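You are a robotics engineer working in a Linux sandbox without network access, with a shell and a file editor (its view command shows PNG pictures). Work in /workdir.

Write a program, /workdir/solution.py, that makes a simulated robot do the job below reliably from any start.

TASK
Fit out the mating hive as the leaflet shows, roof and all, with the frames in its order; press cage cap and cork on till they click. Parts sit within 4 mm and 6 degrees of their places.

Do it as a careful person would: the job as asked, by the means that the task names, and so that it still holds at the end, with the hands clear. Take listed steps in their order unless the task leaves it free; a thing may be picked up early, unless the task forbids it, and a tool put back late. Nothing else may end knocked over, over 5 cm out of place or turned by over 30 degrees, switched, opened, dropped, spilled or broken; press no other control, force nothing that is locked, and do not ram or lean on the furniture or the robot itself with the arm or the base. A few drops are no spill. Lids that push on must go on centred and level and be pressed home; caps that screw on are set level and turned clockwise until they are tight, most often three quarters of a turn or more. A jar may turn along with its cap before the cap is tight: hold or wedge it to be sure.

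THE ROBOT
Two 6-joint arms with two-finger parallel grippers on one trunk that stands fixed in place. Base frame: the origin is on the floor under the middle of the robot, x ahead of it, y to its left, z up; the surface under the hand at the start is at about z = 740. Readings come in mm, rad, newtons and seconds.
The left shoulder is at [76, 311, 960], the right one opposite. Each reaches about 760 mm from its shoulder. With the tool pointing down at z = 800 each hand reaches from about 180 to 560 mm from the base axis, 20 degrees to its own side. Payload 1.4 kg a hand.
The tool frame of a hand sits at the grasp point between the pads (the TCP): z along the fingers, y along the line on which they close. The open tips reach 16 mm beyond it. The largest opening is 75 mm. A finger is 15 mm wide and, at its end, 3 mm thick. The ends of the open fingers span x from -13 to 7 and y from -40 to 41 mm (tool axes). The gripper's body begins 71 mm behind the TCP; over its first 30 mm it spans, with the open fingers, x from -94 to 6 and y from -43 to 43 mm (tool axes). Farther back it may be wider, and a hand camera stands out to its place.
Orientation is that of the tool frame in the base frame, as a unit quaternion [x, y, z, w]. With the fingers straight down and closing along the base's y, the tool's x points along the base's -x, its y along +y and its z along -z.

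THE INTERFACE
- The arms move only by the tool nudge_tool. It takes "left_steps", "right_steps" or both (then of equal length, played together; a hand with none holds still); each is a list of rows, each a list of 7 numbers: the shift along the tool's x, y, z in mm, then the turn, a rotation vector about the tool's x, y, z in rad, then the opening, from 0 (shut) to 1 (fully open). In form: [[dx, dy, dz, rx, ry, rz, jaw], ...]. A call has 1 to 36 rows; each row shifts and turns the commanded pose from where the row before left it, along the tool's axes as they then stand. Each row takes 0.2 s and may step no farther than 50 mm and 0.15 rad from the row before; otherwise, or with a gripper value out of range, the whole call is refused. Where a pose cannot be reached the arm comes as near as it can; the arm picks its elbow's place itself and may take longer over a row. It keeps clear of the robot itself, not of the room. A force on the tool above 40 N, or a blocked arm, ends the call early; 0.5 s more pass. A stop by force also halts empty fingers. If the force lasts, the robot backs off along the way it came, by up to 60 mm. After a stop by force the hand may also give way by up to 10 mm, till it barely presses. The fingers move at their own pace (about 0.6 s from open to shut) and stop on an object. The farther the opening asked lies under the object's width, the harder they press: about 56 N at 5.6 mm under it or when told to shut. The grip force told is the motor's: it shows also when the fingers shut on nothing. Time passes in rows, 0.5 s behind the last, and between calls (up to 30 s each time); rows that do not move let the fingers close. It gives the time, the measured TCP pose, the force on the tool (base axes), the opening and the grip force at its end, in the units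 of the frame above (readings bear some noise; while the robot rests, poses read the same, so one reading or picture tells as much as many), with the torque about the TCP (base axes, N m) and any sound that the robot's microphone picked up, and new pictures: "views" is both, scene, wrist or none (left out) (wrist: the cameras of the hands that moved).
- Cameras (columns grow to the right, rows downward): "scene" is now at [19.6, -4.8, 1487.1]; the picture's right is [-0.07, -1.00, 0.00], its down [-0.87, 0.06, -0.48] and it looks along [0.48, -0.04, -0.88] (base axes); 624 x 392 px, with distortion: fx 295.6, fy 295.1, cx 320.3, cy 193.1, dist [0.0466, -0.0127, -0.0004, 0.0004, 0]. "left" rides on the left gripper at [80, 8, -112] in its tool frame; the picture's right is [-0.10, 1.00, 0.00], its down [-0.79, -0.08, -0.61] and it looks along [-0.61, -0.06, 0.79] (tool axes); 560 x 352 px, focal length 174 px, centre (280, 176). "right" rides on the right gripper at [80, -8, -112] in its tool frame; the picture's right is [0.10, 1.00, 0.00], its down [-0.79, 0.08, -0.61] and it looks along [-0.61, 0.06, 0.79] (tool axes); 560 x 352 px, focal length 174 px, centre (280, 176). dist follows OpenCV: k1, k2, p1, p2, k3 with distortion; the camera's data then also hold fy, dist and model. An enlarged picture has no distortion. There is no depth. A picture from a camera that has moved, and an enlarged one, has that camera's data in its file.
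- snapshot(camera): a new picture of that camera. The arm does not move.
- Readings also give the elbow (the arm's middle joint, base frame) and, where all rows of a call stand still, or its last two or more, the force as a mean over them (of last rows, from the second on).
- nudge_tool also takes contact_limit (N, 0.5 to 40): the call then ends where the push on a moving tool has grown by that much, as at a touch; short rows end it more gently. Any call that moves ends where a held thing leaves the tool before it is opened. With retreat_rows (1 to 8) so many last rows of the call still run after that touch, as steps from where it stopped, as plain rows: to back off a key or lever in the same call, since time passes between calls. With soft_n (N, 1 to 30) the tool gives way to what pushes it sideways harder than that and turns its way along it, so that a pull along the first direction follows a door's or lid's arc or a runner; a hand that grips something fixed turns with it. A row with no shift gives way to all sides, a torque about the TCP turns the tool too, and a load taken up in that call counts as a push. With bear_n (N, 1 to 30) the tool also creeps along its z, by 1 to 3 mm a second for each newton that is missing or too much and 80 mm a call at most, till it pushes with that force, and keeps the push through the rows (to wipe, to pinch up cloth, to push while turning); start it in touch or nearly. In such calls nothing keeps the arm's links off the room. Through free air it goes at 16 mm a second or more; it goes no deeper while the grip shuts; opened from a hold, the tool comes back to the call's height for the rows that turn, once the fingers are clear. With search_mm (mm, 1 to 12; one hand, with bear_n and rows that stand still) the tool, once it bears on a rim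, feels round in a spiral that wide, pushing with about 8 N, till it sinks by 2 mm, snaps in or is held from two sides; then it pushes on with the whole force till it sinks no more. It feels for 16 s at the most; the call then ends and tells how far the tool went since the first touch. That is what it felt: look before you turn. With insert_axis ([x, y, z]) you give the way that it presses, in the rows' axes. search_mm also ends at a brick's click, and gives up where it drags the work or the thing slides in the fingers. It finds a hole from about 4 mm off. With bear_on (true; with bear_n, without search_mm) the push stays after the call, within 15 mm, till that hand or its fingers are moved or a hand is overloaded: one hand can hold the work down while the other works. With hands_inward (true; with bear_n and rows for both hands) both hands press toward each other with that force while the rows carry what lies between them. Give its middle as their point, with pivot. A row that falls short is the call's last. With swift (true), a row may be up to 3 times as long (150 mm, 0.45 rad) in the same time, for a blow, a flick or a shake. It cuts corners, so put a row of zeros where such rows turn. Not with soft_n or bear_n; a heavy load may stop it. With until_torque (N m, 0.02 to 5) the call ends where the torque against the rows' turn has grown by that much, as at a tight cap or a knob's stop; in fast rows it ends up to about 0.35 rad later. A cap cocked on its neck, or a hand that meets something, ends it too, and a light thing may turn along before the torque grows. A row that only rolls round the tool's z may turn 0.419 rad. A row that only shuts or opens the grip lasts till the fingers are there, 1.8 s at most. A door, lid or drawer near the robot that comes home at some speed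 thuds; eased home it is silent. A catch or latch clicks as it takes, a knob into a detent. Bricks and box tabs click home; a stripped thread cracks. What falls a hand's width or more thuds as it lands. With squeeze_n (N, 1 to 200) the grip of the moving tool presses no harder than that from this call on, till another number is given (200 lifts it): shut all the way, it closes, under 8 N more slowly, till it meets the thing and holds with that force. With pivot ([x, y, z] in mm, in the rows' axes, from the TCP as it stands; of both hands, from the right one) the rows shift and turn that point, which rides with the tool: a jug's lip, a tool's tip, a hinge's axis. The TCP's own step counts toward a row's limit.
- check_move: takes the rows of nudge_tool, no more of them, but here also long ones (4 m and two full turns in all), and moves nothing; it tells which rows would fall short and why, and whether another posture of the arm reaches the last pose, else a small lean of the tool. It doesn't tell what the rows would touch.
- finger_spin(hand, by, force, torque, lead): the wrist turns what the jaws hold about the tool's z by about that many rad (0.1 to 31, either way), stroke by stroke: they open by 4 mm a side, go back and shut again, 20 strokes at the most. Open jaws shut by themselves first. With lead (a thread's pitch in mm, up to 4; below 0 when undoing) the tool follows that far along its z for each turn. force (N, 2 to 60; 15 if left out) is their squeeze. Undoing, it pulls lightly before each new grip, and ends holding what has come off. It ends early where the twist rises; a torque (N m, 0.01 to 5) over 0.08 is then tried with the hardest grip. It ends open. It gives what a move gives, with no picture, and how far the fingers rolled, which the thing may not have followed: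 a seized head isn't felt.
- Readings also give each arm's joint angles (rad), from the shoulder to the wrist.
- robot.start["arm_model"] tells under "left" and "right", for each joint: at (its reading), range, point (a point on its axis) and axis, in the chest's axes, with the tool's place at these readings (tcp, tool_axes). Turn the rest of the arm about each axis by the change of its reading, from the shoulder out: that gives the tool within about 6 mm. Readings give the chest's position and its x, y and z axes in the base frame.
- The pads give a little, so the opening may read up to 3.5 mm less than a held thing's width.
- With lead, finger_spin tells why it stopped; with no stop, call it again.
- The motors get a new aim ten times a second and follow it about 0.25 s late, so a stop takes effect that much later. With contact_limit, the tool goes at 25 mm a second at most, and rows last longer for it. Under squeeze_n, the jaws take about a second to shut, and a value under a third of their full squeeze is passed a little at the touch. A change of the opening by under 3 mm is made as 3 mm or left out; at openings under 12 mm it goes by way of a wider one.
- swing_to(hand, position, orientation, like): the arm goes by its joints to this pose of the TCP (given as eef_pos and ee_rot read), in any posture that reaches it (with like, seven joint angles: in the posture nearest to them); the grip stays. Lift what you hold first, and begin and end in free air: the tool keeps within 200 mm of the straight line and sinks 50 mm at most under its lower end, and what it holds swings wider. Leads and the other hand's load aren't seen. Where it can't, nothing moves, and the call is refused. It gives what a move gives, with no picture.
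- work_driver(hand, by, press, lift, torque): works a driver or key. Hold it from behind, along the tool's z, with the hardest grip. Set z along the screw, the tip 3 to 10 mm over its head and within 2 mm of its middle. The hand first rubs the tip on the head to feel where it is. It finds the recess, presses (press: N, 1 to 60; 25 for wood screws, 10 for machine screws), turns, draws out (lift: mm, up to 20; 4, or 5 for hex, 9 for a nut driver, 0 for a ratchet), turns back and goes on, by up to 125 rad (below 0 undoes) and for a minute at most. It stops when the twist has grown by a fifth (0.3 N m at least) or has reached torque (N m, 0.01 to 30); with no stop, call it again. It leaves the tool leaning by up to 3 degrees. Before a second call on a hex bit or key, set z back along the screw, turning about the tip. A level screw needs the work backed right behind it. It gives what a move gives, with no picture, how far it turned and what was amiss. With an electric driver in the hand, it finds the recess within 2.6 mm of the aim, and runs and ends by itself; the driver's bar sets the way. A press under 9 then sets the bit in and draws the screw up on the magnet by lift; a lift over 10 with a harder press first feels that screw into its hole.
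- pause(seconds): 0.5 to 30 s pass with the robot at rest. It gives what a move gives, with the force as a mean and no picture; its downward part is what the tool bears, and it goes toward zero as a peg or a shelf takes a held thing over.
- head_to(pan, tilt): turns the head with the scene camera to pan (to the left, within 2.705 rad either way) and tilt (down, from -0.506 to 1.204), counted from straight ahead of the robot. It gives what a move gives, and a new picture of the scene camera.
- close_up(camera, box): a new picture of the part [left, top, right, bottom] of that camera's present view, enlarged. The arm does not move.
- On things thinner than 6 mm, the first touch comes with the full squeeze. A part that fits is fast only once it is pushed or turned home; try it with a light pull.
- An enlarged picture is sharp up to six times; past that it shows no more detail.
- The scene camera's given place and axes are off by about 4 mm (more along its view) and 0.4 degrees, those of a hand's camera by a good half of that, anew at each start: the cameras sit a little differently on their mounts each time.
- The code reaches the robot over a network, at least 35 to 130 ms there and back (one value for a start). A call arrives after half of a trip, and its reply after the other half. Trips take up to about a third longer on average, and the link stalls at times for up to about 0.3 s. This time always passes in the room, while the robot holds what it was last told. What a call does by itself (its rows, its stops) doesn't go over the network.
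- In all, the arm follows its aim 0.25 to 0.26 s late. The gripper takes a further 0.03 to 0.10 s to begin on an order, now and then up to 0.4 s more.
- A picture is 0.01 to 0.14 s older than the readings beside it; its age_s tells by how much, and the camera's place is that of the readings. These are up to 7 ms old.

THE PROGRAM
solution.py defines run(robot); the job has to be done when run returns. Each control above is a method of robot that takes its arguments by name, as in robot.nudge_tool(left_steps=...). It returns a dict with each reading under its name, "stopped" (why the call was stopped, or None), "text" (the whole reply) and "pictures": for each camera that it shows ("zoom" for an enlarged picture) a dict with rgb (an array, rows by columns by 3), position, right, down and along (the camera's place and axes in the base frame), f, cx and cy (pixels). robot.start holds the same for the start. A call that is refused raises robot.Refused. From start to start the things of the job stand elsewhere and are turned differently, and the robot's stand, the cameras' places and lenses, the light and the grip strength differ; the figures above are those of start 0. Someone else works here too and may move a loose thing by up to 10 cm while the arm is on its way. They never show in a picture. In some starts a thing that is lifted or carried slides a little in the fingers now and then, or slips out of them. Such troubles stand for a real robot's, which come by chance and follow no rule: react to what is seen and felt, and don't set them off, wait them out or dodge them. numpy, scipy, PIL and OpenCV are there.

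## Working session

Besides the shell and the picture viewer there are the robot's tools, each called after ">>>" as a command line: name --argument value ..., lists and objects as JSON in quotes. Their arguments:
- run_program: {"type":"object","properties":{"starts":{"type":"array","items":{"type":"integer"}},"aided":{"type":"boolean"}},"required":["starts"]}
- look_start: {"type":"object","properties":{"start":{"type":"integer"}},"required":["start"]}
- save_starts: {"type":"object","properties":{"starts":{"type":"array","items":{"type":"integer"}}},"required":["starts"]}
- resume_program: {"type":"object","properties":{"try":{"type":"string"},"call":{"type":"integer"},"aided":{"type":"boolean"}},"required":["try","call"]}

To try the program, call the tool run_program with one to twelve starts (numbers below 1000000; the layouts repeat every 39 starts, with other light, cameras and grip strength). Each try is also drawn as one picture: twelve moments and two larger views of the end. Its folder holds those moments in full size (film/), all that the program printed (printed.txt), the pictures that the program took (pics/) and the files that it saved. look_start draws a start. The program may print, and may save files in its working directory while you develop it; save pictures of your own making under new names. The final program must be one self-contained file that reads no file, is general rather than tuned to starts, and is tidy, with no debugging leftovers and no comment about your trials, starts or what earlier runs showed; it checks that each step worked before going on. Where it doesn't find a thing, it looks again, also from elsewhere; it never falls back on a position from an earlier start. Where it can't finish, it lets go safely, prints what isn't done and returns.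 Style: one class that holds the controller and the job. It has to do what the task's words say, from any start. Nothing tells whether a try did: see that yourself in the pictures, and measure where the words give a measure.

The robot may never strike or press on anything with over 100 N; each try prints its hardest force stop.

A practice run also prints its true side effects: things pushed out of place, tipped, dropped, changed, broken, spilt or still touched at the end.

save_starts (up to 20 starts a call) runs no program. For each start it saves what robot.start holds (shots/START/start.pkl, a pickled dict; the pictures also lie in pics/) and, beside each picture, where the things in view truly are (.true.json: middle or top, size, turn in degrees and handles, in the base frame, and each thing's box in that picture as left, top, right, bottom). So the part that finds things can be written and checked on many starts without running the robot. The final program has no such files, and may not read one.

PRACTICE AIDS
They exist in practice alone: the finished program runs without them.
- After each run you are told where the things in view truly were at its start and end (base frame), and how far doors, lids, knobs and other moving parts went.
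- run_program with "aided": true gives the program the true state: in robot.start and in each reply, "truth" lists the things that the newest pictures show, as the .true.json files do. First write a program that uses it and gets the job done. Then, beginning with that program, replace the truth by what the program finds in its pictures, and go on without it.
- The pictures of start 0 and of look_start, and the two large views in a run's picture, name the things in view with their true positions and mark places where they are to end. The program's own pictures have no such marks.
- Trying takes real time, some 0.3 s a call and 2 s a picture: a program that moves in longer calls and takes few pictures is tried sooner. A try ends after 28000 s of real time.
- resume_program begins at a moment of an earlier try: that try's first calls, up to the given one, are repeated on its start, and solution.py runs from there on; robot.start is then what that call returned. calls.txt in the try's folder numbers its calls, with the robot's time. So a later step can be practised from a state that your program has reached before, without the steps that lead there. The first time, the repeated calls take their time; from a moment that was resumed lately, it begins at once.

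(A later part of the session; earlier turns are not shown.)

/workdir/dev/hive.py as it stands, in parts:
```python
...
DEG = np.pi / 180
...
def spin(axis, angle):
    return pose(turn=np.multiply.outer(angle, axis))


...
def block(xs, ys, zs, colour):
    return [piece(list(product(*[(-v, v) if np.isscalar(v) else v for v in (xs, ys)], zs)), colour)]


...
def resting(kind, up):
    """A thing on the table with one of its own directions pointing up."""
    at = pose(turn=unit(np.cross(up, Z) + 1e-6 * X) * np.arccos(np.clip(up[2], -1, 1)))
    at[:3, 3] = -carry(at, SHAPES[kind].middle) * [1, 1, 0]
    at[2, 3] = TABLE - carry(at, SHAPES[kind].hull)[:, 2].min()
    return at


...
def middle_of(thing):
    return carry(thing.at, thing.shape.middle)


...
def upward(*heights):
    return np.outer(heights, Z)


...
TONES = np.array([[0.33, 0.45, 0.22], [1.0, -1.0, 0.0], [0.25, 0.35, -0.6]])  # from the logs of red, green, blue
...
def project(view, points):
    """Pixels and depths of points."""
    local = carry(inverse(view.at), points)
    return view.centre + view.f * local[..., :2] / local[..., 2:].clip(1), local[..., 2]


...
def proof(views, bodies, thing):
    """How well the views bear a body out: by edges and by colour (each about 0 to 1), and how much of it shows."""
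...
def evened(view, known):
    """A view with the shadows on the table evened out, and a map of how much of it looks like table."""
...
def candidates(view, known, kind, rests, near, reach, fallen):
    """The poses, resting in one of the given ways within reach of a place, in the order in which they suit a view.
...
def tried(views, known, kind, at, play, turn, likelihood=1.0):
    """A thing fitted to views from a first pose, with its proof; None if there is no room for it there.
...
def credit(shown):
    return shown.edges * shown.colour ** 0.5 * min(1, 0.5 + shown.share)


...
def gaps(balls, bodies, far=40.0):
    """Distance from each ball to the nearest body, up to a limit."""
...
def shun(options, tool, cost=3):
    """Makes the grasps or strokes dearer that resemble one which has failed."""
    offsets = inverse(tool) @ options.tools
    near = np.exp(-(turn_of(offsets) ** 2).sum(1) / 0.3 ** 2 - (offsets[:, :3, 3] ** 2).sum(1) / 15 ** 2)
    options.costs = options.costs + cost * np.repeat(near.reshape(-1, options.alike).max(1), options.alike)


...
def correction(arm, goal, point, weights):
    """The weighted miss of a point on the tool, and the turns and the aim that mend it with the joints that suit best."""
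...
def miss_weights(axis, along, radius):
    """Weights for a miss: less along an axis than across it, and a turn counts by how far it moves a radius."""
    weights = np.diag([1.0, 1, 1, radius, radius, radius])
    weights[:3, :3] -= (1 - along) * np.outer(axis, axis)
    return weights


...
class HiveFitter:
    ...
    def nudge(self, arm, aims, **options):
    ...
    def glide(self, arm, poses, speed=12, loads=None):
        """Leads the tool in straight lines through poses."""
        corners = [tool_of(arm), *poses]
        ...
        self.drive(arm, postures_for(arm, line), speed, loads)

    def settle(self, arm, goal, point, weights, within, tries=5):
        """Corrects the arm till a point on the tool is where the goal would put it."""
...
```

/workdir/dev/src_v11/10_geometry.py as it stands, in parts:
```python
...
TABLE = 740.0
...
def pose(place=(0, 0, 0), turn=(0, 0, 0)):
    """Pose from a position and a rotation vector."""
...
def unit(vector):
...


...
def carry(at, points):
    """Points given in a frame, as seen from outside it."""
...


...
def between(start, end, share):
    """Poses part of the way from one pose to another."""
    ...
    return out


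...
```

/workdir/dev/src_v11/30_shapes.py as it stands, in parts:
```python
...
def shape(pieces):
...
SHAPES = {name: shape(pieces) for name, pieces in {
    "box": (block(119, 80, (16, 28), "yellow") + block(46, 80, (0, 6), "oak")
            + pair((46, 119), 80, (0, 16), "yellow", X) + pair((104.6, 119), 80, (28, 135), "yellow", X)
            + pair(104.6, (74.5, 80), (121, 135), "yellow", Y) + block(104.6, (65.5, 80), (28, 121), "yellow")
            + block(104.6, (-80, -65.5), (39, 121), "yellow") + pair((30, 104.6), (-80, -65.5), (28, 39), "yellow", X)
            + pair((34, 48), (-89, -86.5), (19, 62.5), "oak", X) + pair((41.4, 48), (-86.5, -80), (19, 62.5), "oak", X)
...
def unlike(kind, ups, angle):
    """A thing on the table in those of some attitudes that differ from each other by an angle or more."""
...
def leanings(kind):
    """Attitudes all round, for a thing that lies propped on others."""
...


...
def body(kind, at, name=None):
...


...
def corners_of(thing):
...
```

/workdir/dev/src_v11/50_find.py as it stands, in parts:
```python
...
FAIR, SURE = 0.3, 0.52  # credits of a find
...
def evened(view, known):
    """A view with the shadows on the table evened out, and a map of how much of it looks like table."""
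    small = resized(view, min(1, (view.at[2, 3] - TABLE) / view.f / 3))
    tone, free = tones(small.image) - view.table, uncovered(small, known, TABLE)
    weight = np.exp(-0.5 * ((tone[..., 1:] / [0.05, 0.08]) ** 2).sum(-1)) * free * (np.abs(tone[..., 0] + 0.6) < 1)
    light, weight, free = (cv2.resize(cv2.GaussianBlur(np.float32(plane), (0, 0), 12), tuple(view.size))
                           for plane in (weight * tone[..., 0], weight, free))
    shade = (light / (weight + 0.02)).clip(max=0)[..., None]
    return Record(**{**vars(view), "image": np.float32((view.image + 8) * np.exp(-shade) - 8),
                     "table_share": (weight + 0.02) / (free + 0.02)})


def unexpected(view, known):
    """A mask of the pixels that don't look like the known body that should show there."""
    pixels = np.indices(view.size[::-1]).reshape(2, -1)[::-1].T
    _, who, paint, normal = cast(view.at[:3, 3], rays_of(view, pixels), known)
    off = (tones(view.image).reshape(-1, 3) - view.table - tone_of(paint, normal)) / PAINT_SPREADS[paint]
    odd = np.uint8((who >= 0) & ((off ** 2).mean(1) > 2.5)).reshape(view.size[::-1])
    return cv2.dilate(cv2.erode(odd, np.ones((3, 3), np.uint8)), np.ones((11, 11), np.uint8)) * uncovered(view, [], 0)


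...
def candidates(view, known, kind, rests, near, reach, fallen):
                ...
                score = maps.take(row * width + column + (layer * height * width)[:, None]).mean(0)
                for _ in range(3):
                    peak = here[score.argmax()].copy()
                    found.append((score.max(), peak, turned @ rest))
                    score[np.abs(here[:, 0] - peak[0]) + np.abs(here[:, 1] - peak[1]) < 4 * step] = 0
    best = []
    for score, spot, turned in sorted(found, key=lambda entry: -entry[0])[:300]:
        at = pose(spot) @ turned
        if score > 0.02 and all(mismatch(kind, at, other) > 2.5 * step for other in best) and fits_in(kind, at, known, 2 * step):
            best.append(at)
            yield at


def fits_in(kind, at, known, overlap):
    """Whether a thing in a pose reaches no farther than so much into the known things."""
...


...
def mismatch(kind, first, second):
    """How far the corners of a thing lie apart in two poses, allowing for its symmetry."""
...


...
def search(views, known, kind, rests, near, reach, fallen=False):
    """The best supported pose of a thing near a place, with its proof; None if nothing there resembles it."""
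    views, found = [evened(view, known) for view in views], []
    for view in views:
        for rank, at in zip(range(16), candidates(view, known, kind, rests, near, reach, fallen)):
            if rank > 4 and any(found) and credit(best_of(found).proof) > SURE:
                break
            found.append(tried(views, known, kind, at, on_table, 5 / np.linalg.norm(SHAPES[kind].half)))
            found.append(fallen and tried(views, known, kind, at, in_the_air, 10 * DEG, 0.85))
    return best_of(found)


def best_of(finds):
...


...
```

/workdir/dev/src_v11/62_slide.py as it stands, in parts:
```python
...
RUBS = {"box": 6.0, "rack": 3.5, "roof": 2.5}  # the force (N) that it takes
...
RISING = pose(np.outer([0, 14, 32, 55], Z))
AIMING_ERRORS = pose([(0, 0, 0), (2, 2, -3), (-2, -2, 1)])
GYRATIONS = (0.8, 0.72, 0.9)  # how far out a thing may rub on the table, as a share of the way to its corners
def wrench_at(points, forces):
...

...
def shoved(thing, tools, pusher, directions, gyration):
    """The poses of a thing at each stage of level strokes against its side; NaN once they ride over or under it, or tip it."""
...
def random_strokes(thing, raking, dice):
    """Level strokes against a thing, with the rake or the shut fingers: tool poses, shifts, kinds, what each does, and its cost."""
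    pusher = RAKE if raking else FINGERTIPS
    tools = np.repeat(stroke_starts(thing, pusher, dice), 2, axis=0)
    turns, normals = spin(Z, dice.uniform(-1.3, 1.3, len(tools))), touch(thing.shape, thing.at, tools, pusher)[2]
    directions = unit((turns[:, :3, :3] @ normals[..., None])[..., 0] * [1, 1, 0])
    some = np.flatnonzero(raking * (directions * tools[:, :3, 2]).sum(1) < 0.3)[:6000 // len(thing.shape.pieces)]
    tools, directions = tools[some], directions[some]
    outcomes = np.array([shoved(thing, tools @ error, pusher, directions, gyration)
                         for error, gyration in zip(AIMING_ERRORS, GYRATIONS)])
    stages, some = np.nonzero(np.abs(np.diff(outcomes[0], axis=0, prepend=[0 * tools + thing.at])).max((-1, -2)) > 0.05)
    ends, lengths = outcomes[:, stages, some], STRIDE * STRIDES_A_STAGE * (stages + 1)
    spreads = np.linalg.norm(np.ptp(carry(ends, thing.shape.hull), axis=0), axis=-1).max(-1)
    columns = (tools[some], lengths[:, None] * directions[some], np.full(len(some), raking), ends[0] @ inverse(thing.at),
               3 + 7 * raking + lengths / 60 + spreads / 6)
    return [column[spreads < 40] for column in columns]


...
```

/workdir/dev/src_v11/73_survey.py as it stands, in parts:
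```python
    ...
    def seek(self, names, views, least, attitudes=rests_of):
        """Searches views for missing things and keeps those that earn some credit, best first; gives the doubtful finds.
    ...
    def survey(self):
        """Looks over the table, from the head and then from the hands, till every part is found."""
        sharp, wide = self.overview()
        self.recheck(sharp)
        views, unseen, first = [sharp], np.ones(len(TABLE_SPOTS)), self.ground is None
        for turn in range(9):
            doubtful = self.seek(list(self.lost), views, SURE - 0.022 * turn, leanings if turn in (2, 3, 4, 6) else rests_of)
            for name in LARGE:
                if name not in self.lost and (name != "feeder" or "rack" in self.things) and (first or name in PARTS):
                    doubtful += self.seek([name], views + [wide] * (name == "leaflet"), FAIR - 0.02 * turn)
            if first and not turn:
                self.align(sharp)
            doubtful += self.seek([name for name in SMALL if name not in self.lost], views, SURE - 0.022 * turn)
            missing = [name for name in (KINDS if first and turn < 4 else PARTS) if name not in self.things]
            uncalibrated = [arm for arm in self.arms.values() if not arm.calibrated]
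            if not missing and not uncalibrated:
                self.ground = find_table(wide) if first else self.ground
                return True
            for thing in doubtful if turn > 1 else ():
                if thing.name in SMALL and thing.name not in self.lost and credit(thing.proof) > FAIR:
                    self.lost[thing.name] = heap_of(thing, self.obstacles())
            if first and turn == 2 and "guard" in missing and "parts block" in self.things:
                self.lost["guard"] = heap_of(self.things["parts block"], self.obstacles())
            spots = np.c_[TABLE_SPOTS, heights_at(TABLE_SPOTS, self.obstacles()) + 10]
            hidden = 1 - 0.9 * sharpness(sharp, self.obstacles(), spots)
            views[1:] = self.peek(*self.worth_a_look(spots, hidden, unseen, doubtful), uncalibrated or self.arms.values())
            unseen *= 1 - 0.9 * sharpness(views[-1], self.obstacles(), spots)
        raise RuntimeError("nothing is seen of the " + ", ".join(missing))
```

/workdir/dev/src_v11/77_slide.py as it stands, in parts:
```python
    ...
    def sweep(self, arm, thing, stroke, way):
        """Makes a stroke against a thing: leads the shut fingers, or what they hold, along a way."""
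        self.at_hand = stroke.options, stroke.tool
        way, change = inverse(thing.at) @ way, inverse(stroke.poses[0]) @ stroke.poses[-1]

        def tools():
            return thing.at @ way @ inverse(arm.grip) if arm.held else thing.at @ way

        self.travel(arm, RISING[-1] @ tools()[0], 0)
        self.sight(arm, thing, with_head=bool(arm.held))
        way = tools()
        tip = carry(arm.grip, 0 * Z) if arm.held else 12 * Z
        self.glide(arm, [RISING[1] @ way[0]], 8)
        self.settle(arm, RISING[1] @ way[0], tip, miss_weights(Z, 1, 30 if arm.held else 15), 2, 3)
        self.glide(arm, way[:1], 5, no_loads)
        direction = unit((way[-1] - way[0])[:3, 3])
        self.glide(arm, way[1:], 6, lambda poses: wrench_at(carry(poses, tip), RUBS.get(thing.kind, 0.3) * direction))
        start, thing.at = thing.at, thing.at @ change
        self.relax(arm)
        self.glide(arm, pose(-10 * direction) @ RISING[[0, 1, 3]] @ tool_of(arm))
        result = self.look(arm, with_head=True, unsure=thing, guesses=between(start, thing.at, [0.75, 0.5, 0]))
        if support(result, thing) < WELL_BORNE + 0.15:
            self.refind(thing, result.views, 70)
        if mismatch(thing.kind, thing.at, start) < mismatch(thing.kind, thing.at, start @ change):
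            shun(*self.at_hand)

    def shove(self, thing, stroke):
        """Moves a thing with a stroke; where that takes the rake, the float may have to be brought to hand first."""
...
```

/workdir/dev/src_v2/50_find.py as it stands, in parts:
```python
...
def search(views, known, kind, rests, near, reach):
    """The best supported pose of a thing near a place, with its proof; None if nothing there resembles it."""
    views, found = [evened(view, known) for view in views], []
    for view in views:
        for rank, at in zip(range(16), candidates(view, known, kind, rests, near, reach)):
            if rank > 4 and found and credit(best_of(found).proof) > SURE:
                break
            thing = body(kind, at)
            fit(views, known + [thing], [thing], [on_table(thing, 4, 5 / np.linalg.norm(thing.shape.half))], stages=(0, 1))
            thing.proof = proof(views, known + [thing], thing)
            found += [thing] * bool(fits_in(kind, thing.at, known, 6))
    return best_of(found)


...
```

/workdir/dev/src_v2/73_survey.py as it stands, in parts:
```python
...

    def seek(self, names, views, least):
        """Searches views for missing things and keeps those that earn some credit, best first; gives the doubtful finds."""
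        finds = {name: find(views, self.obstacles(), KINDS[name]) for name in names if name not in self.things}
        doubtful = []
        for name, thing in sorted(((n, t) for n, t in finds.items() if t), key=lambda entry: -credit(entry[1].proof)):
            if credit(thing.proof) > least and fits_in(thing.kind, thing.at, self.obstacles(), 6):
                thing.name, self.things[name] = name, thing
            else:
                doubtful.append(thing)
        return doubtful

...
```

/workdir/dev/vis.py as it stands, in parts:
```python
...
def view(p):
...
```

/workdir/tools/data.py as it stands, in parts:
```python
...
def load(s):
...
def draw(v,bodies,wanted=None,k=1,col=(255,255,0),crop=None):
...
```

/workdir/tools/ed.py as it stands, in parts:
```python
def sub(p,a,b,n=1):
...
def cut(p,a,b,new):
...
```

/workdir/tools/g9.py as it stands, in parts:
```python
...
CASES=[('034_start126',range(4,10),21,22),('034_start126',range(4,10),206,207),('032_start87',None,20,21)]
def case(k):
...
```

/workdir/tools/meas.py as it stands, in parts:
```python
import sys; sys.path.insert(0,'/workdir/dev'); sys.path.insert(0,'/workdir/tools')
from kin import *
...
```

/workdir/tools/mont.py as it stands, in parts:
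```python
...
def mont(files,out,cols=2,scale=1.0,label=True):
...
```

```bash
cd /workdir; grep -n "float\|feeder" src/30_shapes.py | head -20; cat tools/ev.sh tools/lg.sh; cat tools/lk.py | head -60
```

```text
20:    corners = np.array(corners, float)
83:    "feeder": (pair((19.5, 23), 58, (0, 94), "green", X) + pair(19.5, (54.5, 58), (0, 94), "green", Y)
85:    "float": block(17, 52, (0, 7.5), "oak") + drum([(7.5, 5.7), (84, 5.7)], "wood"),
#!/bin/bash
# main events only
awk -F'|' -v a=${2:-0} -v b=${3:-99999} '$1+0>=a && $1+0<=b' runs/$1/log.txt | grep -E "TROUBLE|RESULT|DRAG|SHOVE|shoved|STOP|  ! |Error|real|refind" | sed -E 's/ +/ /g; s/; the commanded pose is now the measured one//g' | cut -c1-${W:-130}
#!/bin/bash
# lg.sh run from to : condensed log between call numbers
awk -F'|' -v a=${2:-0} -v b=${3:-99999} '$1+0>=a && $1+0<=b' runs/$1/log.txt | grep -v "  seek" | sed -E 's/ ; box [0-9.]+ err.*//; s/ +/ /g; s/the commanded pose is now the measured one//g' | cut -c1-${W:-150}
"lk.py k run:n,n ... : recorded looks with the fitted outlines (k = enlargement; negative = no outlines)"
from st import *
@cache
def pic_files(run):
    F=sorted((f for f in glob.glob(f'/workdir/runs/{run}/pics/*.png') if not os.path.basename(f).startswith('000')),key=lambda f:int(os.path.basename(f).split('_')[0]))
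    N=[l[0] for l in data(run)['log'] if l[1] in('snapshot','close_up','head_to')]
    assert len(F)==len(N),(len(F),len(N)); return dict(zip(N,F))
def pic_of(run,n): return load_pic(pic_files(run)[n])
def looks(run):
    out={}
    for L in data(run)['looks']: out[L['n']]=L
    return out
def views_of(run,L):
    V=L['views']
    for k,v in enumerate(V):
        p=pic_of(run,L['n']-len(V)+1+k); v.image=view_of(p,v.at).image; v.raw=p['rgb']
    return V
def things_of(S): return {n:Record(**{**vars(body(k,at,n)),'base':b}) for n,(k,at,b) in S['things'].items()}
if __name__=='__main__':
    ims=[]; k=float(sys.argv[1])
    for a in sys.argv[2:]:
        run,ns=a.split(':'); LL=looks(run)
        for n in ns.split(','):
            L=LL[int(n)]
            for v in views_of(run,L): v.image=v.raw.astype(np.float32); ims.append(draw(v,list(things_of(L['post']).values()) if k>0 else [],k=abs(k)))
    mont(ims,'/tmp/m.png',2)
```

```bash
cd /workdir; for r in runs/035* runs/034_start12[1234] runs/034_start13* runs/032_start{78,81,91,99}; do echo -n "$(basename $r) "; grep -B1 "RESULT float" $r/log.txt | sed -E 's/ +/ /g; s/.*float ([0-9.]+ rel)/\1/; s/.*RESULT//' | tr '\n' ' ' | cut -c1-220; echo; done
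```

```text
035_start164 0.54 rel[-0.2 0.9 -1] TRUE[76.6 -1.4 41.5] y-180  float True [2.2 -1.5 0] [0 0 -0.2] 

035_start166 0.48 rel[1.1 0.2 -1] TRUE[74.1 3.2 41.5] y0  float False [0 -5.5 0] [0 0 0.3] -- 0.46 rel[0.3 0.8 -1] TRUE[73.7 1.8 41.5] y-1  float True [0.1 -1.5 0] [0 0 -0.1] 

035_start167 0.63 rel[0.6 -1 -1] TRUE[72 -2.5 41.5] y179  float False [-1.5 -5.5 0] [0 0 0.1] -- 0.68 rel[2.2 -0.1 -1] TRUE[73.1 -1.6 41.5] y-179  float True [0.7 -1.1 0] [0 0 0.1] 

035_start168 0.57 rel[-0.7 0.1 -1] TRUE[73.4 0.8 41.5] y179  float True [1.5 -1.6 0] [0 0 0.1] 

035_start173 0.58 rel[0.6 0.9 -1] TRUE[73.2 3.6 41.5] y-180  float True [0.7 -2.7 0] [0 0 0.2] 

035_start174 0.67 rel[1.4 1.5 -1] TRUE[75 0.5 41.5] y-179  float True [-1.3 -1.8 0] [0 0 0.1] 

035_start175 0.62 rel[1.8 0.2 -1] TRUE[73.7 0.4 41.5] y0  float True [0.9 1.9 0] [0 0 -0.2] 

035_start178 0.68 rel[2.3 0 -1] TRUE[71 0.5 41.5] y0  float True [-0.8 -0.3 0] [0 0 0.1] 

034_start121 0.56 rel[-0.9 0.8 -1] TRUE[74.7 -0.5 41.5] y-179  float True [-0.8 -0.6 0] [0 0 0.1] 

034_start122 0.65 rel[-0.2 0.9 -1] TRUE[72.5 -1.1 41.5] y0  float True [1.1 1.1 0] [0 0 -0.3] 

034_start123 0.72 rel[1.2 2.1 -1] TRUE[73.8 2.3 41.5] y0  float True [-1.5 -3 0] [0 0 0] 

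034_start124 0.67 rel[0.4 1 -1] TRUE[73.5 -0.3 41.5] y0  float True [0.8 1.1 0] [0 0 -0.3] 

034_start132 0.70 rel[1.7 0.4 -1] TRUE[74.8 1.4 41.5] y-1  float True [1.7 1.3 0] [0 0 0] 

034_start133 0.46 rel[1 1.7 -1] TRUE[72.8 -1.8 41.5] y-180  float True [-0.5 0.8 0] [0 0 0] 

032_start78 0.66 rel[-0.4 -0.3 -1] TRUE[75.3 2.5 41.5] y-180  float True [1 1.4 0] [0 0 0.1] 

032_start81 0.61 rel[2.4 -1.3 -1] TRUE[74.7 0.9 41.5] y-180  float True [2.9 0 0] [0 0 0.1] 

032_start91 0.51 rel[1.7 0.4 -1] TRUE[71 -2.3 41.5] y-1  float True [0.8 -0.2 0] [0 0 0.3] 

032_start99 0.69 rel[0.8 1 -1] TRUE[72.3 0.6 41.5] y0  float True [0.6 -2.6 0] [0 0 -0.1] 
```

```bash
cd /workdir; cat > /tmp/e1.py <<'EOF'
import sys; sys.path[:0]=['/workdir/tools','/workdir']
from ed import *
cut('50_find.py','    weight = np.exp(-0.5 * ((tone[..., 1:] / [0.05, 0.08])','def unexpected','''    spreads = [0.05, 0.08] * (1 - 1.5 * tone[..., :1].clip(-1.2, 0))
    weight = np.exp(-0.5 * ((tone[..., 1:] / spreads) ** 2).sum(-1)) * free * (np.abs(tone[..., 0] + 0.6) < 1)
    light, weight, free = (cv2.resize(cv2.GaussianBlur(np.float32(plane), (0, 0), 12), tuple(view.size))
                           for plane in (weight[..., None] * tone, weight, free))
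    shade = light / (weight[..., None] + 0.02)
    shade *= (-shade[..., :1] * [1e3, 2.5, 2.5]).clip(0, 1)
    return Record(**{**vars(view), "image": np.float32((view.image + 8) * np.exp(-shade @ np.linalg.inv(TONES).T) - 8),
                     "table_share": (weight + 0.02) / (free + 0.02)})


''')
sub('73_survey.py','''        for turn in range(9):
            doubtful = self.seek(list(self.lost), views, SURE - 0.022 * turn, leanings if turn in (2, 3, 4, 6) else rests_of)''','''        for turn in range(14):
            least = max(SURE - 0.022 * turn, 0.29)
            doubtful = self.seek(list(self.lost), views, least, leanings if turn in (2, 3, 4, 6, 9) else rests_of)''')
sub('73_survey.py','FAIR - 0.02 * turn)','max(FAIR - 0.02 * turn, 0.14))')
sub('73_survey.py','views, SURE - 0.022 * turn)','views, least)')
sub('77_slide.py','''        self.glide(arm, [RISING[1] @ way[0]], 8)
        self.settle(arm, RISING[1] @ way[0], tip, miss_weights(Z, 1, 30 if arm.held else 15), 2, 3)
        self.glide(arm, way[:1], 5, no_loads)
        direction = unit((way[-1] - way[0])[:3, 3])
        self.glide(arm, way[1:], 6, lambda poses: wrench_at(carry(poses, tip), RUBS.get(thing.kind, 0.3) * direction))
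''','''        direction, weights = unit((way[-1] - way[0])[:3, 3]), miss_weights(Z, 1.3, 30 if arm.held else 15)
        self.glide(arm, [RISING[1] @ way[0]], 8)
        self.settle(arm, RISING[1] @ way[0], tip, weights, 2, 3)
        self.glide(arm, way[:1], 5, no_loads)
        for mark in between(way[0], way[-1], np.r_[np.arange(4, length, 12) / length, 1, 1]):
            mend = correction(arm, mark, tip, weights)
            if mend.miss > 45:
                break
            self.nudge(arm, np.linspace(arm.aim, mend.aim, 3)[1:])
''')
sub('77_slide.py','''        direction, weights = unit((way[-1] - way[0])[:3, 3]), miss_weights(Z, 1.3, 30 if arm.held else 15)
''','''        shift, weights = (way[-1] - way[0])[:3, 3], miss_weights(Z, 1.3, 30 if arm.held else 15)
        direction, length = unit(shift), np.linalg.norm(shift)
''')
sub('77_slide.py','''            shun(*self.at_hand)

    def shove''','''            shun(*self.at_hand, 6)

    def shove''')
sub('62_slide.py','''    outcomes = np.array([shoved(thing, tools @ error, pusher, directions, gyration)
                         for error, gyration in zip(AIMING_ERRORS, GYRATIONS)])''','''    lifts = pose(upward(0, 0.07 * (corners_of(thing)[:, 2].max() - TABLE), 0))
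    outcomes = np.array([shoved(thing, lift @ tools @ error, pusher, directions, gyration)
                         for lift, error, gyration in zip(lifts, AIMING_ERRORS, GYRATIONS)])''')
EOF
python3 /tmp/e1.py; grep -n "def inverse" -A4 src/10_geometry.py; python3 build.py; cat tools/g9.py; sed -n 60,194p src/30_shapes.py
```

```text
55:def inverse(at):
56-    return np.linalg.inv(at)
57-
58-
59-def carry(at, points):
from lk import *
def views_at(run,tiles,wide,zoom):
    L=looks(run)[wide]; S=L['post']; H=S['head']
    sharp=view_of(stitch([pic_of(run,n) for n in tiles]),H.at,H.blind); sharp.table=H.table
    w=views_of(run,L)[0]; arm=Record(**S['arms'][L['hand']])
    z=view_of(pic_of(run,zoom),eye_of(arm),w.blind); z.table=balance(z,arm.table)
    return [sharp,w,z],[t for t in things_of(S).values() if t.kind!='guard']
CASES=[('034_start126',range(4,10),21,22),('034_start126',range(4,10),206,207),('032_start87',None,20,21)]
def case(k):
    run,tiles,w,z=CASES[k]; P=sorted(pic_files(run))
    tiles=P[1:7] if k!=1 else [n for n in P if 186<n<196][-6:] or P[1:7]
    return views_at(run,tiles,w,z)
if __name__=='__main__':
  for k in map(int,sys.argv[1:]):
    V,known=case(k); block=[t for t in known if t.kind=='parts block'][0]; t=time.time()
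    EV=[evened(v,known) for v in V]; out=[]
    for i,v in enumerate(EV):
        for rank,at in zip(range(16),candidates(v,known,'guard',leanings('guard'),block.at[:2,3],(170,170),True)):
            th=tried(EV,known,'guard',at,in_the_air,10*DEG,.85)
            if th: out.append((credit(th.proof),i,rank,np.arccos(th.at[2,2])/DEG,middle_of(th)-middle_of(block)-[55,35,8],th))
    print('case',k,'%.0fs'%(time.time()-t))
    for c,i,r,tilt,e,th in sorted(out,key=lambda o:-o[0])[:7]: print('  %.2f view %d rank %d tilt %.0f'%(c,i,r,tilt),e.round(),'e%.2f c%.2f s%.2f'%(th.proof.edges,th.proof.colour,th.proof.share))
    pickle.dump([o[:5]+(o[5].at,) for o in out],open('/tmp/g9_%d.pkl'%k,'wb'))
    return Record(pieces=pieces, edges=np.concatenate([p.edges for p in pieces]),
                  hull=corners[ConvexHull(corners).vertices], middle=(low + high) / 2, half=(high - low) / 2,
                  middles=np.array([p.middle for p in pieces]), halves=np.array([p.half for p in pieces]),
                  round=np.array([p.round for p in pieces]))


TEETH = [(x - 5.5, x + 5.5) for x in -97.7 + 35.1 * np.arange(5)] + [(101, 104.6)]
CAGE_SLOT, CORK_HOLE, PLY = (-27.8, -38.0), (74.0, 38.2), 6.0

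SHAPES = {name: shape(pieces) for name, pieces in {
    "box": (block(119, 80, (16, 28), "yellow") + block(46, 80, (0, 6), "oak")
            + pair((46, 119), 80, (0, 16), "yellow", X) + pair((104.6, 119), 80, (28, 135), "yellow", X)
            + pair(104.6, (74.5, 80), (121, 135), "yellow", Y) + block(104.6, (65.5, 80), (28, 121), "yellow")
            + block(104.6, (-80, -65.5), (39, 121), "yellow") + pair((30, 104.6), (-80, -65.5), (28, 39), "yellow", X)
            + pair((34, 48), (-89, -86.5), (19, 62.5), "oak", X) + pair((41.4, 48), (-86.5, -80), (19, 62.5), "oak", X)
            + [tooth for xs in TEETH for tooth in pair(xs, (65.8, 74.5), (121, 129), "steel", Y)]),
    "guard": (block(40, (-4, 0), (0, 56), "steel") + block(6, (-26, -4), (38, 56), "steel")
              + [piece([(x + 4.2 * np.cos(a), y, 8 + 4.2 * np.sin(a)) for a in np.arange(0.5, 8) * np.pi / 4
                        for y in (-4.1, 0.1)], "black") for x in range(-24, 25, 12)]),
    "landing board": block(45, 39.5, (0, 9), "wood") + block(7, (-37, -23), (9, 26), "wood"),
    "foundation frame": comb_frame("lemon"),
    "brood frame": comb_frame("brown"),
    "honey frame": comb_frame("orange"),
    "feeder": (pair((19.5, 23), 58, (0, 94), "green", X) + pair(19.5, (54.5, 58), (0, 94), "green", Y)
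               + pair(23, (58, 73), (84, 94), "green", Y) + block(19.5, 54.5, (0, 3), "green")),
    "float": block(17, 52, (0, 7.5), "oak") + drum([(7.5, 5.7), (84, 5.7)], "wood"),
    "crown board": (pair(119, (72.5, 80), (PLY, 30), "wood", Y) + pair((111.5, 119), 72.5, (PLY, 30), "wood", X)
                    + block(111.5, 5.5, (PLY, 28), "wood")
                    + sheet((-119, 119), (-80, 0), (0, PLY), CAGE_SLOT[0] + np.array([-6.5, 6.5]),
                            CAGE_SLOT[1] + np.array([-17.8, 17.8]), "ply")
                    + sheet((-119, 119), (0, 80), (0, PLY), CORK_HOLE[0] + np.array([-12.5, 12.5]),
                            CORK_HOLE[1] + np.array([-12.5, 12.5]), "ply")),
    "cage": block(6, 17, (0, 56), "white") + block(9, 20, (56, 65), "white") + drum([(65, 5.7), (73, 5.7)], "white"),
    "cap": drum([(0, 9.5), (12, 9.5)], "red"),
    "cork": drum([(0, 12), (8, 12)], "cork") + drum([(8, 17.9), (22, 17.9), (24, 16.6)], "cork"),
    "roof": (block(129, 90, (0, 42), "yellow") + block(129.5, 90.5, (42, 45), "zinc")
             + block(59, 8.5, (45, 66), "wood")),
    "rack": (block(125, 74, (0, 6), "dark") + pair(125, (63, 74), (84, 94), "dark", Y)
             + pair((115, 125), (63, 74), (6, 84), "dark", X) + pair((115, 125), (-74, -63), (6, 84), "dark", X)),
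    "parts block": (block(50, 45, (0, 24), "dark") + block(41, (19, 25), (24, 24.1), "black")
                    + block(18.5, (-26.5, -13), (24, 24.1), "black")),
    "leaflet": [piece([(x, *corner) for x in (-210, 210) for corner in ((0, 0), (0, 297), (239, 121))], "paper")],
    "apron": block(60, (-200, -80), (0, 100), "table"),
    "hand": (block((-95, 15), 48, (-110, -50), "dark") + block((-40, 10), 30, (-50, 16), "dark")
             + block((0, 105), 28, (-140, -95), "dark") + block((-90, 0), 45, (-280, -110), "dark")),
    "berth": block(205, 165, (0, 100), "table"),
    "heap": block(90, 90, (-300, 0), "dark"),
    "robot": (block((-200, 196), 416, (872, 888), "dark") + pair((-20, 140), (220, 380), (888, 1000), "dark", Y)
              + block((-80, 70), 70, (888, 1600), "dark") + block((-200, 160), 440, (820, 888), "dark")),
}.items()}
FRAMES = ("foundation frame", "honey frame", "brood frame")
SHAPES |= {kind + " top": shape([part for part in SHAPES[kind].pieces if part.middle[2] > 84]) for kind in FRAMES}

SYMMETRY = {"box": 1, "guard": 1, "landing board": 1, "crown board": 1, "leaflet": 1, "parts block": 1, "cap": 24, "cork": 24}


def likenesses(kind):
    """The turns about its own upright axis that leave a thing as it was."""
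    count = SYMMETRY.get(kind, 2)
    return spin(Z, np.arange(count) * 2 * np.pi / count)


def nearest(kind, at, other):
    """Of the poses in which a thing looks the same, the one that is turned most like another pose."""
    alike = at @ likenesses(kind)
    return alike[np.linalg.norm(turn_of(alike @ inverse(other)), axis=1).argmin()]


def full_turn(kind, at):
    """The least turn about the upright that leaves a thing in a pose as it was."""
    return 2 * np.pi / (len(likenesses(kind)) if abs(at[2, 2]) > 0.99 else 1)


def resting(kind, up):
    """A thing on the table with one of its own directions pointing up."""
    at = pose(turn=unit(np.cross(up, Z) + 1e-6 * X) * np.arccos(np.clip(up[2], -1, 1)))
    at[:3, 3] = -carry(at, SHAPES[kind].middle) * [1, 1, 0]
    at[2, 3] = TABLE - carry(at, SHAPES[kind].hull)[:, 2].min()
    return at


def unlike(kind, ups, angle):
    """A thing on the table in those of some attitudes that differ from each other by an angle or more."""
    kept = []
    for up in ups:
        if all((carry(likenesses(kind), up) @ other).max() < np.cos(angle) for other in kept):
            kept.append(up)
    return [resting(kind, up) for up in kept]


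@cache
def rests_of(kind):
    """The ways in which a thing lies firmly on the table; it usually stands, and is set down, in the first."""
    form, lean = SHAPES[kind], {"guard": 60, "leaflet": -26.8}.get(kind, 0) * DEG
    masses = form.halves.prod(1)
    rocking = carry(spin(Z, np.arange(8) * 45 * DEG) @ spin(X, 13 * DEG), Z)

    def height(ups):
        return ((masses @ form.middles / masses.sum() - form.hull) @ ups.T).max(0)

    ups = sorted(-ConvexHull(form.hull).equations[:, :3], key=height)
    firm = [up for up in ups if height(rocking @ resting(kind, up)[:3, :3]).min() > height(up)]
    return unlike(kind, [carry(spin(X, -lean), Z), *firm], 15 * DEG)


def leanings(kind):
    """Attitudes all round, for a thing that lies propped on others."""
    return unlike(kind, unit(np.random.default_rng(0).normal(size=(600, 3))), 22 * DEG)


def lies_firmly(thing):
    ups = carry(likenesses(thing.kind), thing.at[2, :3])
    return max((ups @ rest[2, :3]).max() for rest in rests_of(thing.kind)) > np.cos(1.5 * DEG)


def body(kind, at, name=None):
    return Record(kind=kind, name=name or kind, shape=SHAPES[kind], at=at, base=None)


def among(thing, others):
    return any(thing is other for other in others)


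def is_small(thing):
    return np.linalg.norm(thing.shape.half) < 75


def middle_of(thing):
    return carry(thing.at, thing.shape.middle)


def corners_of(thing):
    return carry(thing.at, thing.shape.hull)
```

```bash
cd /workdir; sed -i 's/np.linalg.inv(TONES).T/inverse(TONES).T/' src/50_find.py; python3 build.py; cd tools; export OMP_NUM_THREADS=1; python3 g9.py 0 2; cat > /tmp/v9.py <<'EOF'
import sys; sys.path[:0]=['/workdir/tools']
from g9 import *
ims=[]
for k in (0,2):
    V,known=case(k); block=[t for t in known if t.kind=='parts block'][0]
    for v in (V[0],V[2]):
        c=project(v,middle_of(block)+[30,20,8])[0].astype(int); r=int(100*v.f/np.linalg.norm(middle_of(block)-v.at[:3,3]))
        im=v.image[max(c[1]-r,0):c[1]+r,max(c[0]-r,0):c[0]+r]; ims.append(cv2.resize(im,(450,450),interpolation=cv2.INTER_CUBIC))
cv2.imwrite('/tmp/m.png',np.vstack([np.hstack(ims[:2]),np.hstack(ims[2:])])[...,::-1])
EOF
python3 /tmp/v9.py
```

```text
case 0 67s
  0.42 view 2 rank 0 tilt 13 [-10.   6.   8.] e0.47 c0.83 s1.00
  0.41 view 1 rank 5 tilt 13 [-10.   7.   8.] e0.45 c0.83 s1.00
  0.41 view 1 rank 7 tilt 161 [-17.   5.  34.] e0.44 c0.85 s1.00
  0.40 view 0 rank 2 tilt 159 [-19.   3.  34.] e0.43 c0.85 s1.00
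  0.40 view 2 rank 3 tilt 14 [-15.   2.  18.] e0.44 c0.83 s1.00
  0.40 view 1 rank 0 tilt 15 [-13.   3.  15.] e0.44 c0.83 s1.00
  0.39 view 2 rank 5 tilt 159 [-15.   9.  32.] e0.42 c0.84 s1.00
case 2 53s
  0.38 view 0 rank 7 tilt 151 [ 13. -12.  15.] e0.41 c0.86 s0.97
  0.37 view 0 rank 4 tilt 46 [-13.  -1.  18.] e0.43 c0.73 s1.00
  0.35 view 0 rank 3 tilt 29 [-20. -21.  28.] e0.37 c0.86 s1.00
  0.34 view 0 rank 8 tilt 149 [  5. -10.  22.] e0.38 c0.80 s0.95
  0.32 view 0 rank 1 tilt 158 [-17.   3.  35.] e0.35 c0.84 s1.00
  0.32 view 0 rank 13 tilt 70 [-8. 12. 20.] e0.35 c0.82 s0.99
  0.32 view 0 rank 9 tilt 65 [-19. -12.  20.] e0.36 c0.75 s0.99[ WARN:0@1.086] global loadsave.cpp:1063 imwrite_ Unsupported depth image for selected encoder is fallbacked to CV_8U.
```

View /tmp/m.png

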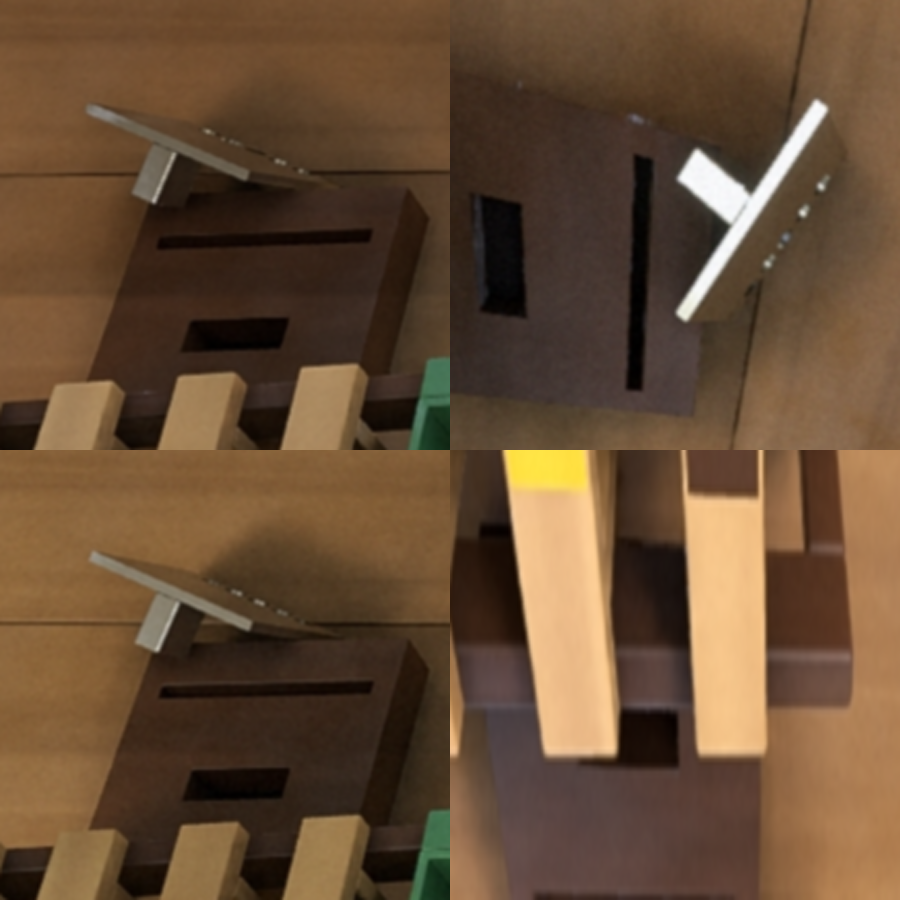

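```bash
cd /workdir/tools; export OMP_NUM_THREADS=1; cat > /tmp/v9b.py <<'EOF'
import sys; sys.path[:0]=['/workdir/tools']
from g9 import *
ims=[]
for k in (0,2):
    V,known=case(k); block=[t for t in known if t.kind=='parts block'][0]
    EV=[evened(v,known) for v in V]; out=[]; t=time.time()
    rests=[resting('guard',carry(spin(X,-l*DEG),Z)) for l in (15,30,45)]
    for i,v in enumerate(EV):
        for rank,at in zip(range(16),candidates(v,known,'guard',rests,block.at[:2,3],(120,120),True)):
            for play,turn in ((on_table,5/55),(in_the_air,5*DEG)):
                th=tried(EV,known,'guard',at,play,turn)
                if th: out.append((credit(th.proof),i,rank,np.arccos(th.at[2,2])/DEG,middle_of(th)-middle_of(block)-[55,35,8],th,play.__name__))
    print('case',k,'%.0fs'%(time.time()-t))
    out.sort(key=lambda o:-o[0])
    for c,i,r,tilt,e,th,p in out[:8]: print('  %.2f view %d rank %d tilt %.0f'%(c,i,r,tilt),e.round(),'e%.2f c%.2f s%.2f'%(th.proof.edges,th.proof.colour,th.proof.share),p,'low %.1f'%(corners_of(th)[:,2].min()-TABLE), 'gap %.1f'%gaps(np.c_[corners_of(th),0*corners_of(th)[:,0]],known).min())
    T=[t for t in pickle.load(open('/workdir/runs/%s/alltruth.pkl'%CASES[k][0],'rb')).values() if 'guard' in t['name'] or 'block' in t['name']]; print(T); print(middle_of(block))
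    for v in (V[0],V[2]):
        c=project(v,middle_of(block)+[50,30,8])[0].astype(int); r=int(70*v.f/np.linalg.norm(middle_of(block)-v.at[:3,3]))
        im=draw(v,[out[0][5]]+known,k=3)[max(c[1]-r,0)*3:(c[1]+r)*3,max(c[0]-r,0)*3:(c[0]+r)*3]; ims.append(cv2.resize(im,(450,450),interpolation=cv2.INTER_CUBIC))
mont(ims,'/tmp/m.png',2)
EOF
python3 /tmp/v9b.py
```

```text
case 0 11s
  0.62 view 0 rank 2 tilt 15 [-11.  -1.   5.] e0.67 c0.86 s1.00 on_table low 0.0 gap 0.0
  0.62 view 2 rank 1 tilt 15 [-11.  -1.   5.] e0.67 c0.86 s1.00 on_table low 0.0 gap 0.0
  0.62 view 1 rank 0 tilt 15 [-11.  -1.   5.] e0.67 c0.86 s1.00 on_table low 0.0 gap 0.0
  0.58 view 1 rank 11 tilt 13 [-10.   1.   2.] e0.63 c0.86 s1.00 in_the_air low -3.7 gap 2.9
  0.56 view 2 rank 2 tilt 28 [-2. -1.  1.] e0.60 c0.88 s1.00 in_the_air low 0.3 gap -0.4
  0.56 view 1 rank 7 tilt 28 [-2. -1.  1.] e0.59 c0.88 s1.00 in_the_air low 0.1 gap -0.5
  0.56 view 2 rank 10 tilt 28 [-3. -2.  2.] e0.59 c0.88 s1.00 in_the_air low 1.5 gap 1.2
  0.56 view 0 rank 1 tilt 28 [-2. -1.  0.] e0.59 c0.88 s1.00 in_the_air low -0.5 gap -1.0
[{'name': 'mouse guard', 'centre': [516.0, 478.0, 760.0], 'size': [80.0, 26.0, 56.0], 'yaw': -114.0, 'tilt': 29, 'foot_top_z': [729.0, 791.0]}, {'name': 'parts block', 'centre': [461.0, 443.0, 752.0], 'size': [100.0, 90.0, 24.0], 'yaw': -88.0, 'tilt': 0, 'foot_top_z': [740.0, 764.0]}]
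[458.51 454.48 752.05]
case 2 9s
  0.61 view 0 rank 2 tilt 28 [-1. -1. -0.] e0.65 c0.89 s0.98 in_the_air low -1.1 gap -1.5
  0.61 view 1 rank 8 tilt 28 [-1. -2.  0.] e0.65 c0.89 s0.98 in_the_air low -0.2 gap -0.9
  0.61 view 1 rank 1 tilt 28 [-2. -3.  2.] e0.65 c0.89 s0.98 in_the_air low 1.2 gap 0.5
  0.55 view 0 rank 1 tilt 19 [-7. -1.  3.] e0.59 c0.88 s0.93 in_the_air low -3.0 gap 3.9
  0.54 view 1 rank 8 tilt 30 [-2. -3.  2.] e0.58 c0.89 s0.99 on_table low 2.0 gap -0.1
  0.53 view 0 rank 2 tilt 30 [-1. -2.  2.] e0.57 c0.89 s0.99 on_table low 2.0 gap -0.1
  0.50 view 0 rank 3 tilt 15 [-11.  -3.   5.] e0.53 c0.86 s0.92 on_table low 0.0 gap 0.0
  0.49 view 1 rank 3 tilt 31 [-3. -5.  4.] e0.55 c0.80 s0.99 in_the_air low 2.8 gap 1.5
[{'name': 'mouse guard', 'centre': [516.0, 478.0, 760.0], 'size': [80.0, 26.0, 56.0], 'yaw': -114.0, 'tilt': 29, 'foot_top_z': [729.0, 791.0]}, {'name': 'parts block', 'centre': [461.0, 443.0, 752.0], 'size': [100.0, 90.0, 24.0], 'yaw': -88.0, 'tilt': 0, 'foot_top_z': [740.0, 764.0]}]
[460.89 440.74 752.05]
```

View /tmp/m.png

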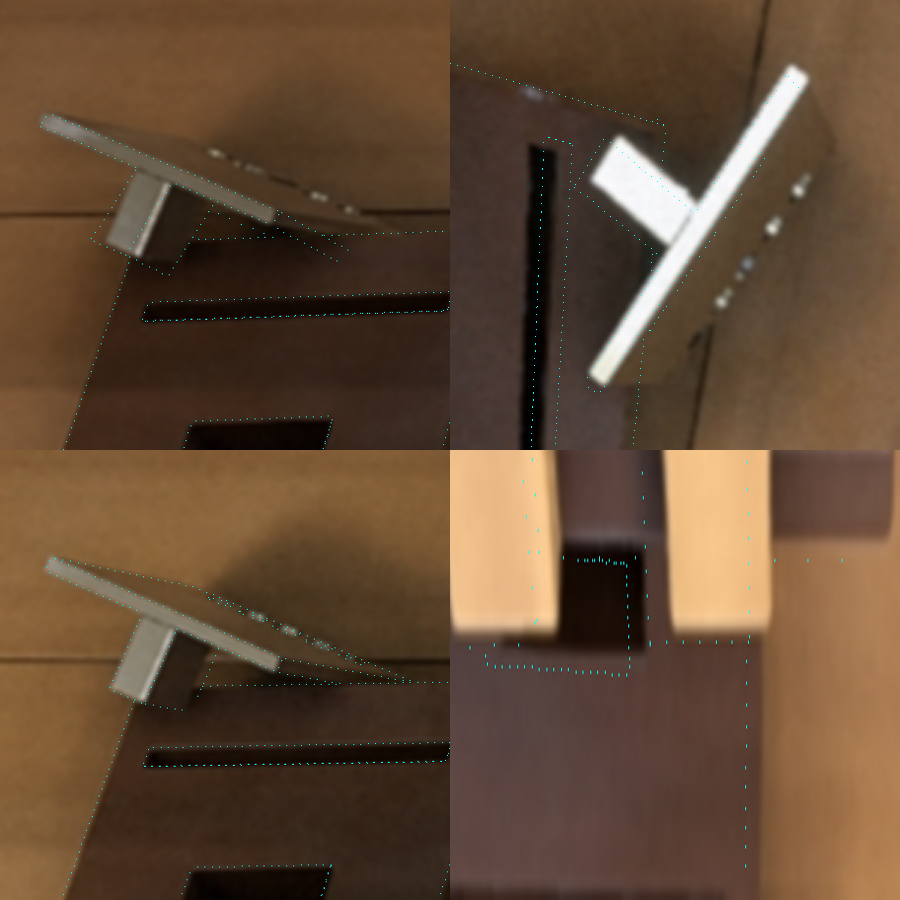

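```bash
cd /workdir; cat > /tmp/e2.py <<'EOF'
import sys; sys.path[:0]=['/workdir/tools','/workdir']
from ed import *
sub('30_shapes.py','''    return Record(pieces=pieces, edges=np.concatenate([p.edges for p in pieces]),
''','''    centroid = np.average([p.middle for p in pieces], 0, [p.half.prod() for p in pieces])
    return Record(pieces=pieces, edges=np.concatenate([p.edges for p in pieces]), centroid=centroid,
''')
sub('30_shapes.py','''    masses = form.halves.prod(1)
''','')
sub('30_shapes.py','((masses @ form.middles / masses.sum() - form.hull)','((form.centroid - form.hull)')
sub('30_shapes.py','''    """Attitudes all round, for a thing that lies propped on others."""
    return unlike(kind, unit(np.random.default_rng(0).normal(size=(600, 3))), 22 * DEG)''','''    """Attitudes all round, for a thing that lies propped on others; it has most likely tipped over an edge."""
    tipped = [carry(spin(axis, angle), Z) for axis in (X, Y) for angle in np.arange(12) * 30 * DEG]
    return unlike(kind, [*tipped, *unit(np.random.default_rng(0).normal(size=(600, 3)))], 22 * DEG)''')
sub('50_find.py','''        if score > 0.02 and all(mismatch(kind, at, other) > 2.5 * step for other in best) and fits_in(kind, at, known, 2 * step):
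            best.append(at)
            yield at
''','''        if score > 0.02 and all(mismatch(kind, at, other) > 2.5 * step for other in best):
            if fits_in(kind, at, known, 2 * step) and (not fallen or is_propped(body(kind, at), known, 1.6 * step)):
                best.append(at)
                yield at


def is_propped(thing, known, near):
    """Whether a thing's weight falls between the points at which it comes near the table and the known things."""
    def edge_points(other):
        ends = carry(other.at, other.shape.edges[:, :2])
        return np.pad(np.linspace(ends[:, 0], ends[:, 1], 12).reshape(-1, 3), ((0, 0), (0, 1)))

    own = edge_points(thing)
    touching = [own[(gaps(own, known, 2.0 * near) < near) | (own[:, 2] < TABLE + near)]]
    touching += [points[gaps(points, [thing], 2.0 * near) < near] for points in map(edge_points, known)]
    levers = np.concatenate(touching)[:, :3] - carry(thing.at, thing.shape.centroid)
    return (levers @ carry(spin(Z, np.arange(16) * np.pi / 8), X).T).max(0, initial=-np.inf).min() > -near
''')
cut('50_find.py','''            found.append(tried(views, known, kind, at, on_table, 5 /''','''    return best_of(found)''','''            plays = [(on_table, 5 / np.linalg.norm(SHAPES[kind].half), 1), (in_the_air, 7 * DEG, 0.9)][:1 + fallen]
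            for thing in filter(None, (tried(views, known, kind, at, *play) for play in plays)):
                thing.proof.edges *= 0.7 if fallen and not is_propped(thing, known, 3) else 1
                found.append(thing)
''')
sub('50_find.py','if rank > 4 and any(found) and credit','if rank > 4 and found and credit')
EOF
python3 /tmp/e2.py; python3 build.py; cd tools; ls; export OMP_NUM_THREADS=1; cat > /tmp/v9c.py <<'EOF'
import sys; sys.path[:0]=['/workdir/tools']
from g9 import *
print(len(leanings('guard')))
for k in (0,1,2):
    V,known=case(k); block=[t for t in known if t.kind=='parts block'][0]
    for VV in (V,V[:1]):
        t=time.time(); th=search(VV,known,'guard',leanings('guard'),block.at[:2,3],(170,170),True)
        print(k,len(VV),'%.0fs'%(time.time()-t),'%.2f'%credit(th.proof),'tilt %.0f'%(np.arccos(th.at[2,2])/DEG),(middle_of(th)-middle_of(block)-[55,35,8]).round(),is_propped(th,known,3))
EOF
python3 /tmp/v9c.py
```

```text
a.py
all.sh
arm_ov.py
b1.py
bias.py
bundle.py
chk.py
cl.py
cover.py
d_.py
data.py
dbg.py
diag.py
ed.py
ev.sh
evt.py
far.py
fr.py
fr2.py
fr3.py
fr4.py
g1.py
g2.py
g3.py
g4.py
g5.py
g9.py
jl.py
lg.sh
lk.py
looks.py
meas.py
mock.py
mont.py
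p1.py
p2.py
p3.py
pr.py
prof.py
rp.py
s1.py
shv.py
sig.py
st.py
stiff.py
sum.py
sum2.py
t1.py
t10.py
t2.py
t3.py
t4.py
t5.py
t6.py
t7.py
t8.py
t9.py
tab.py
tab2.py
top.py
v1.py
48
0 3 66s 0.51 tilt 30 [-2. -2.  2.] True
0 1 17s 0.57 tilt 28 [-1.  1. -1.] True
1 3 63s 0.50 tilt 156 [-10.  -4.  11.] True
1 1 21s 0.45 tilt 139 [-17.   3.  33.] True
2 3 52s 0.56 tilt 28 [-1. -1. -0.] True
2 1 19s 0.56 tilt 28 [-1. -2.  1.] True
```

```bash
cd /workdir/tools; export OMP_NUM_THREADS=1; cat > /tmp/v9d.py <<'EOF'
import sys; sys.path[:0]=['/workdir/tools']
from g9 import *
V,known=case(0); block=[t for t in known if t.kind=='parts block'][0]
good=search(V[:1],known,'guard',leanings('guard'),block.at[:2,3],(170,170),True)
print(middle_of(block))
V,known=case(1); block=[t for t in known if t.kind=='parts block'][0]; print(middle_of(block),[ (t.name,middle_of(t).round()) for t in known])
EV=[evened(v,known) for v in V]
th=tried(EV,known,'guard',good.at,in_the_air,5*DEG); print(th and (credit(th.proof),th.proof,is_propped(th,known,3)))
ims=[]
for v in V:
        c=project(v,middle_of(good))[0].astype(int); r=int(70*v.f/np.linalg.norm(middle_of(block)-v.at[:3,3]))
        im=draw(v,[th or good]+known,k=3)[max(c[1]-r,0)*3:(c[1]+r)*3,max(c[0]-r,0)*3:(c[0]+r)*3]; ims.append(cv2.resize(im,(400,400),interpolation=cv2.INTER_CUBIC))
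mont(ims,'/tmp/m.png',3)
EOF
python3 /tmp/v9d.py
```

```text
[458.51 454.48 752.05]
[457.84 454.6  752.05] [('box', array([357., 119., 808.])), ('roof', array([ 557., -322.,  773.])), ('crown board', array([ 305., -285.,  755.])), ('leaflet', array([845., 164., 819.])), ('foundation frame', array([302., 444., 797.])), ('honey frame', array([305., 403., 797.])), ('brood frame', array([299., 483., 797.])), ('second brood frame', array([308., 363., 797.])), ('parts block', array([458., 455., 752.])), ('cap', array([ 605., -144.,  746.])), ('cage', array([588., 194., 776.])), ('landing board', array([349.,  43., 759.])), ('float', array([369., 581., 782.])), ('rack', array([306., 394., 787.])), ('feeder', array([312., 309., 797.])), ('cork', array([235., -10., 752.]))]
None
```

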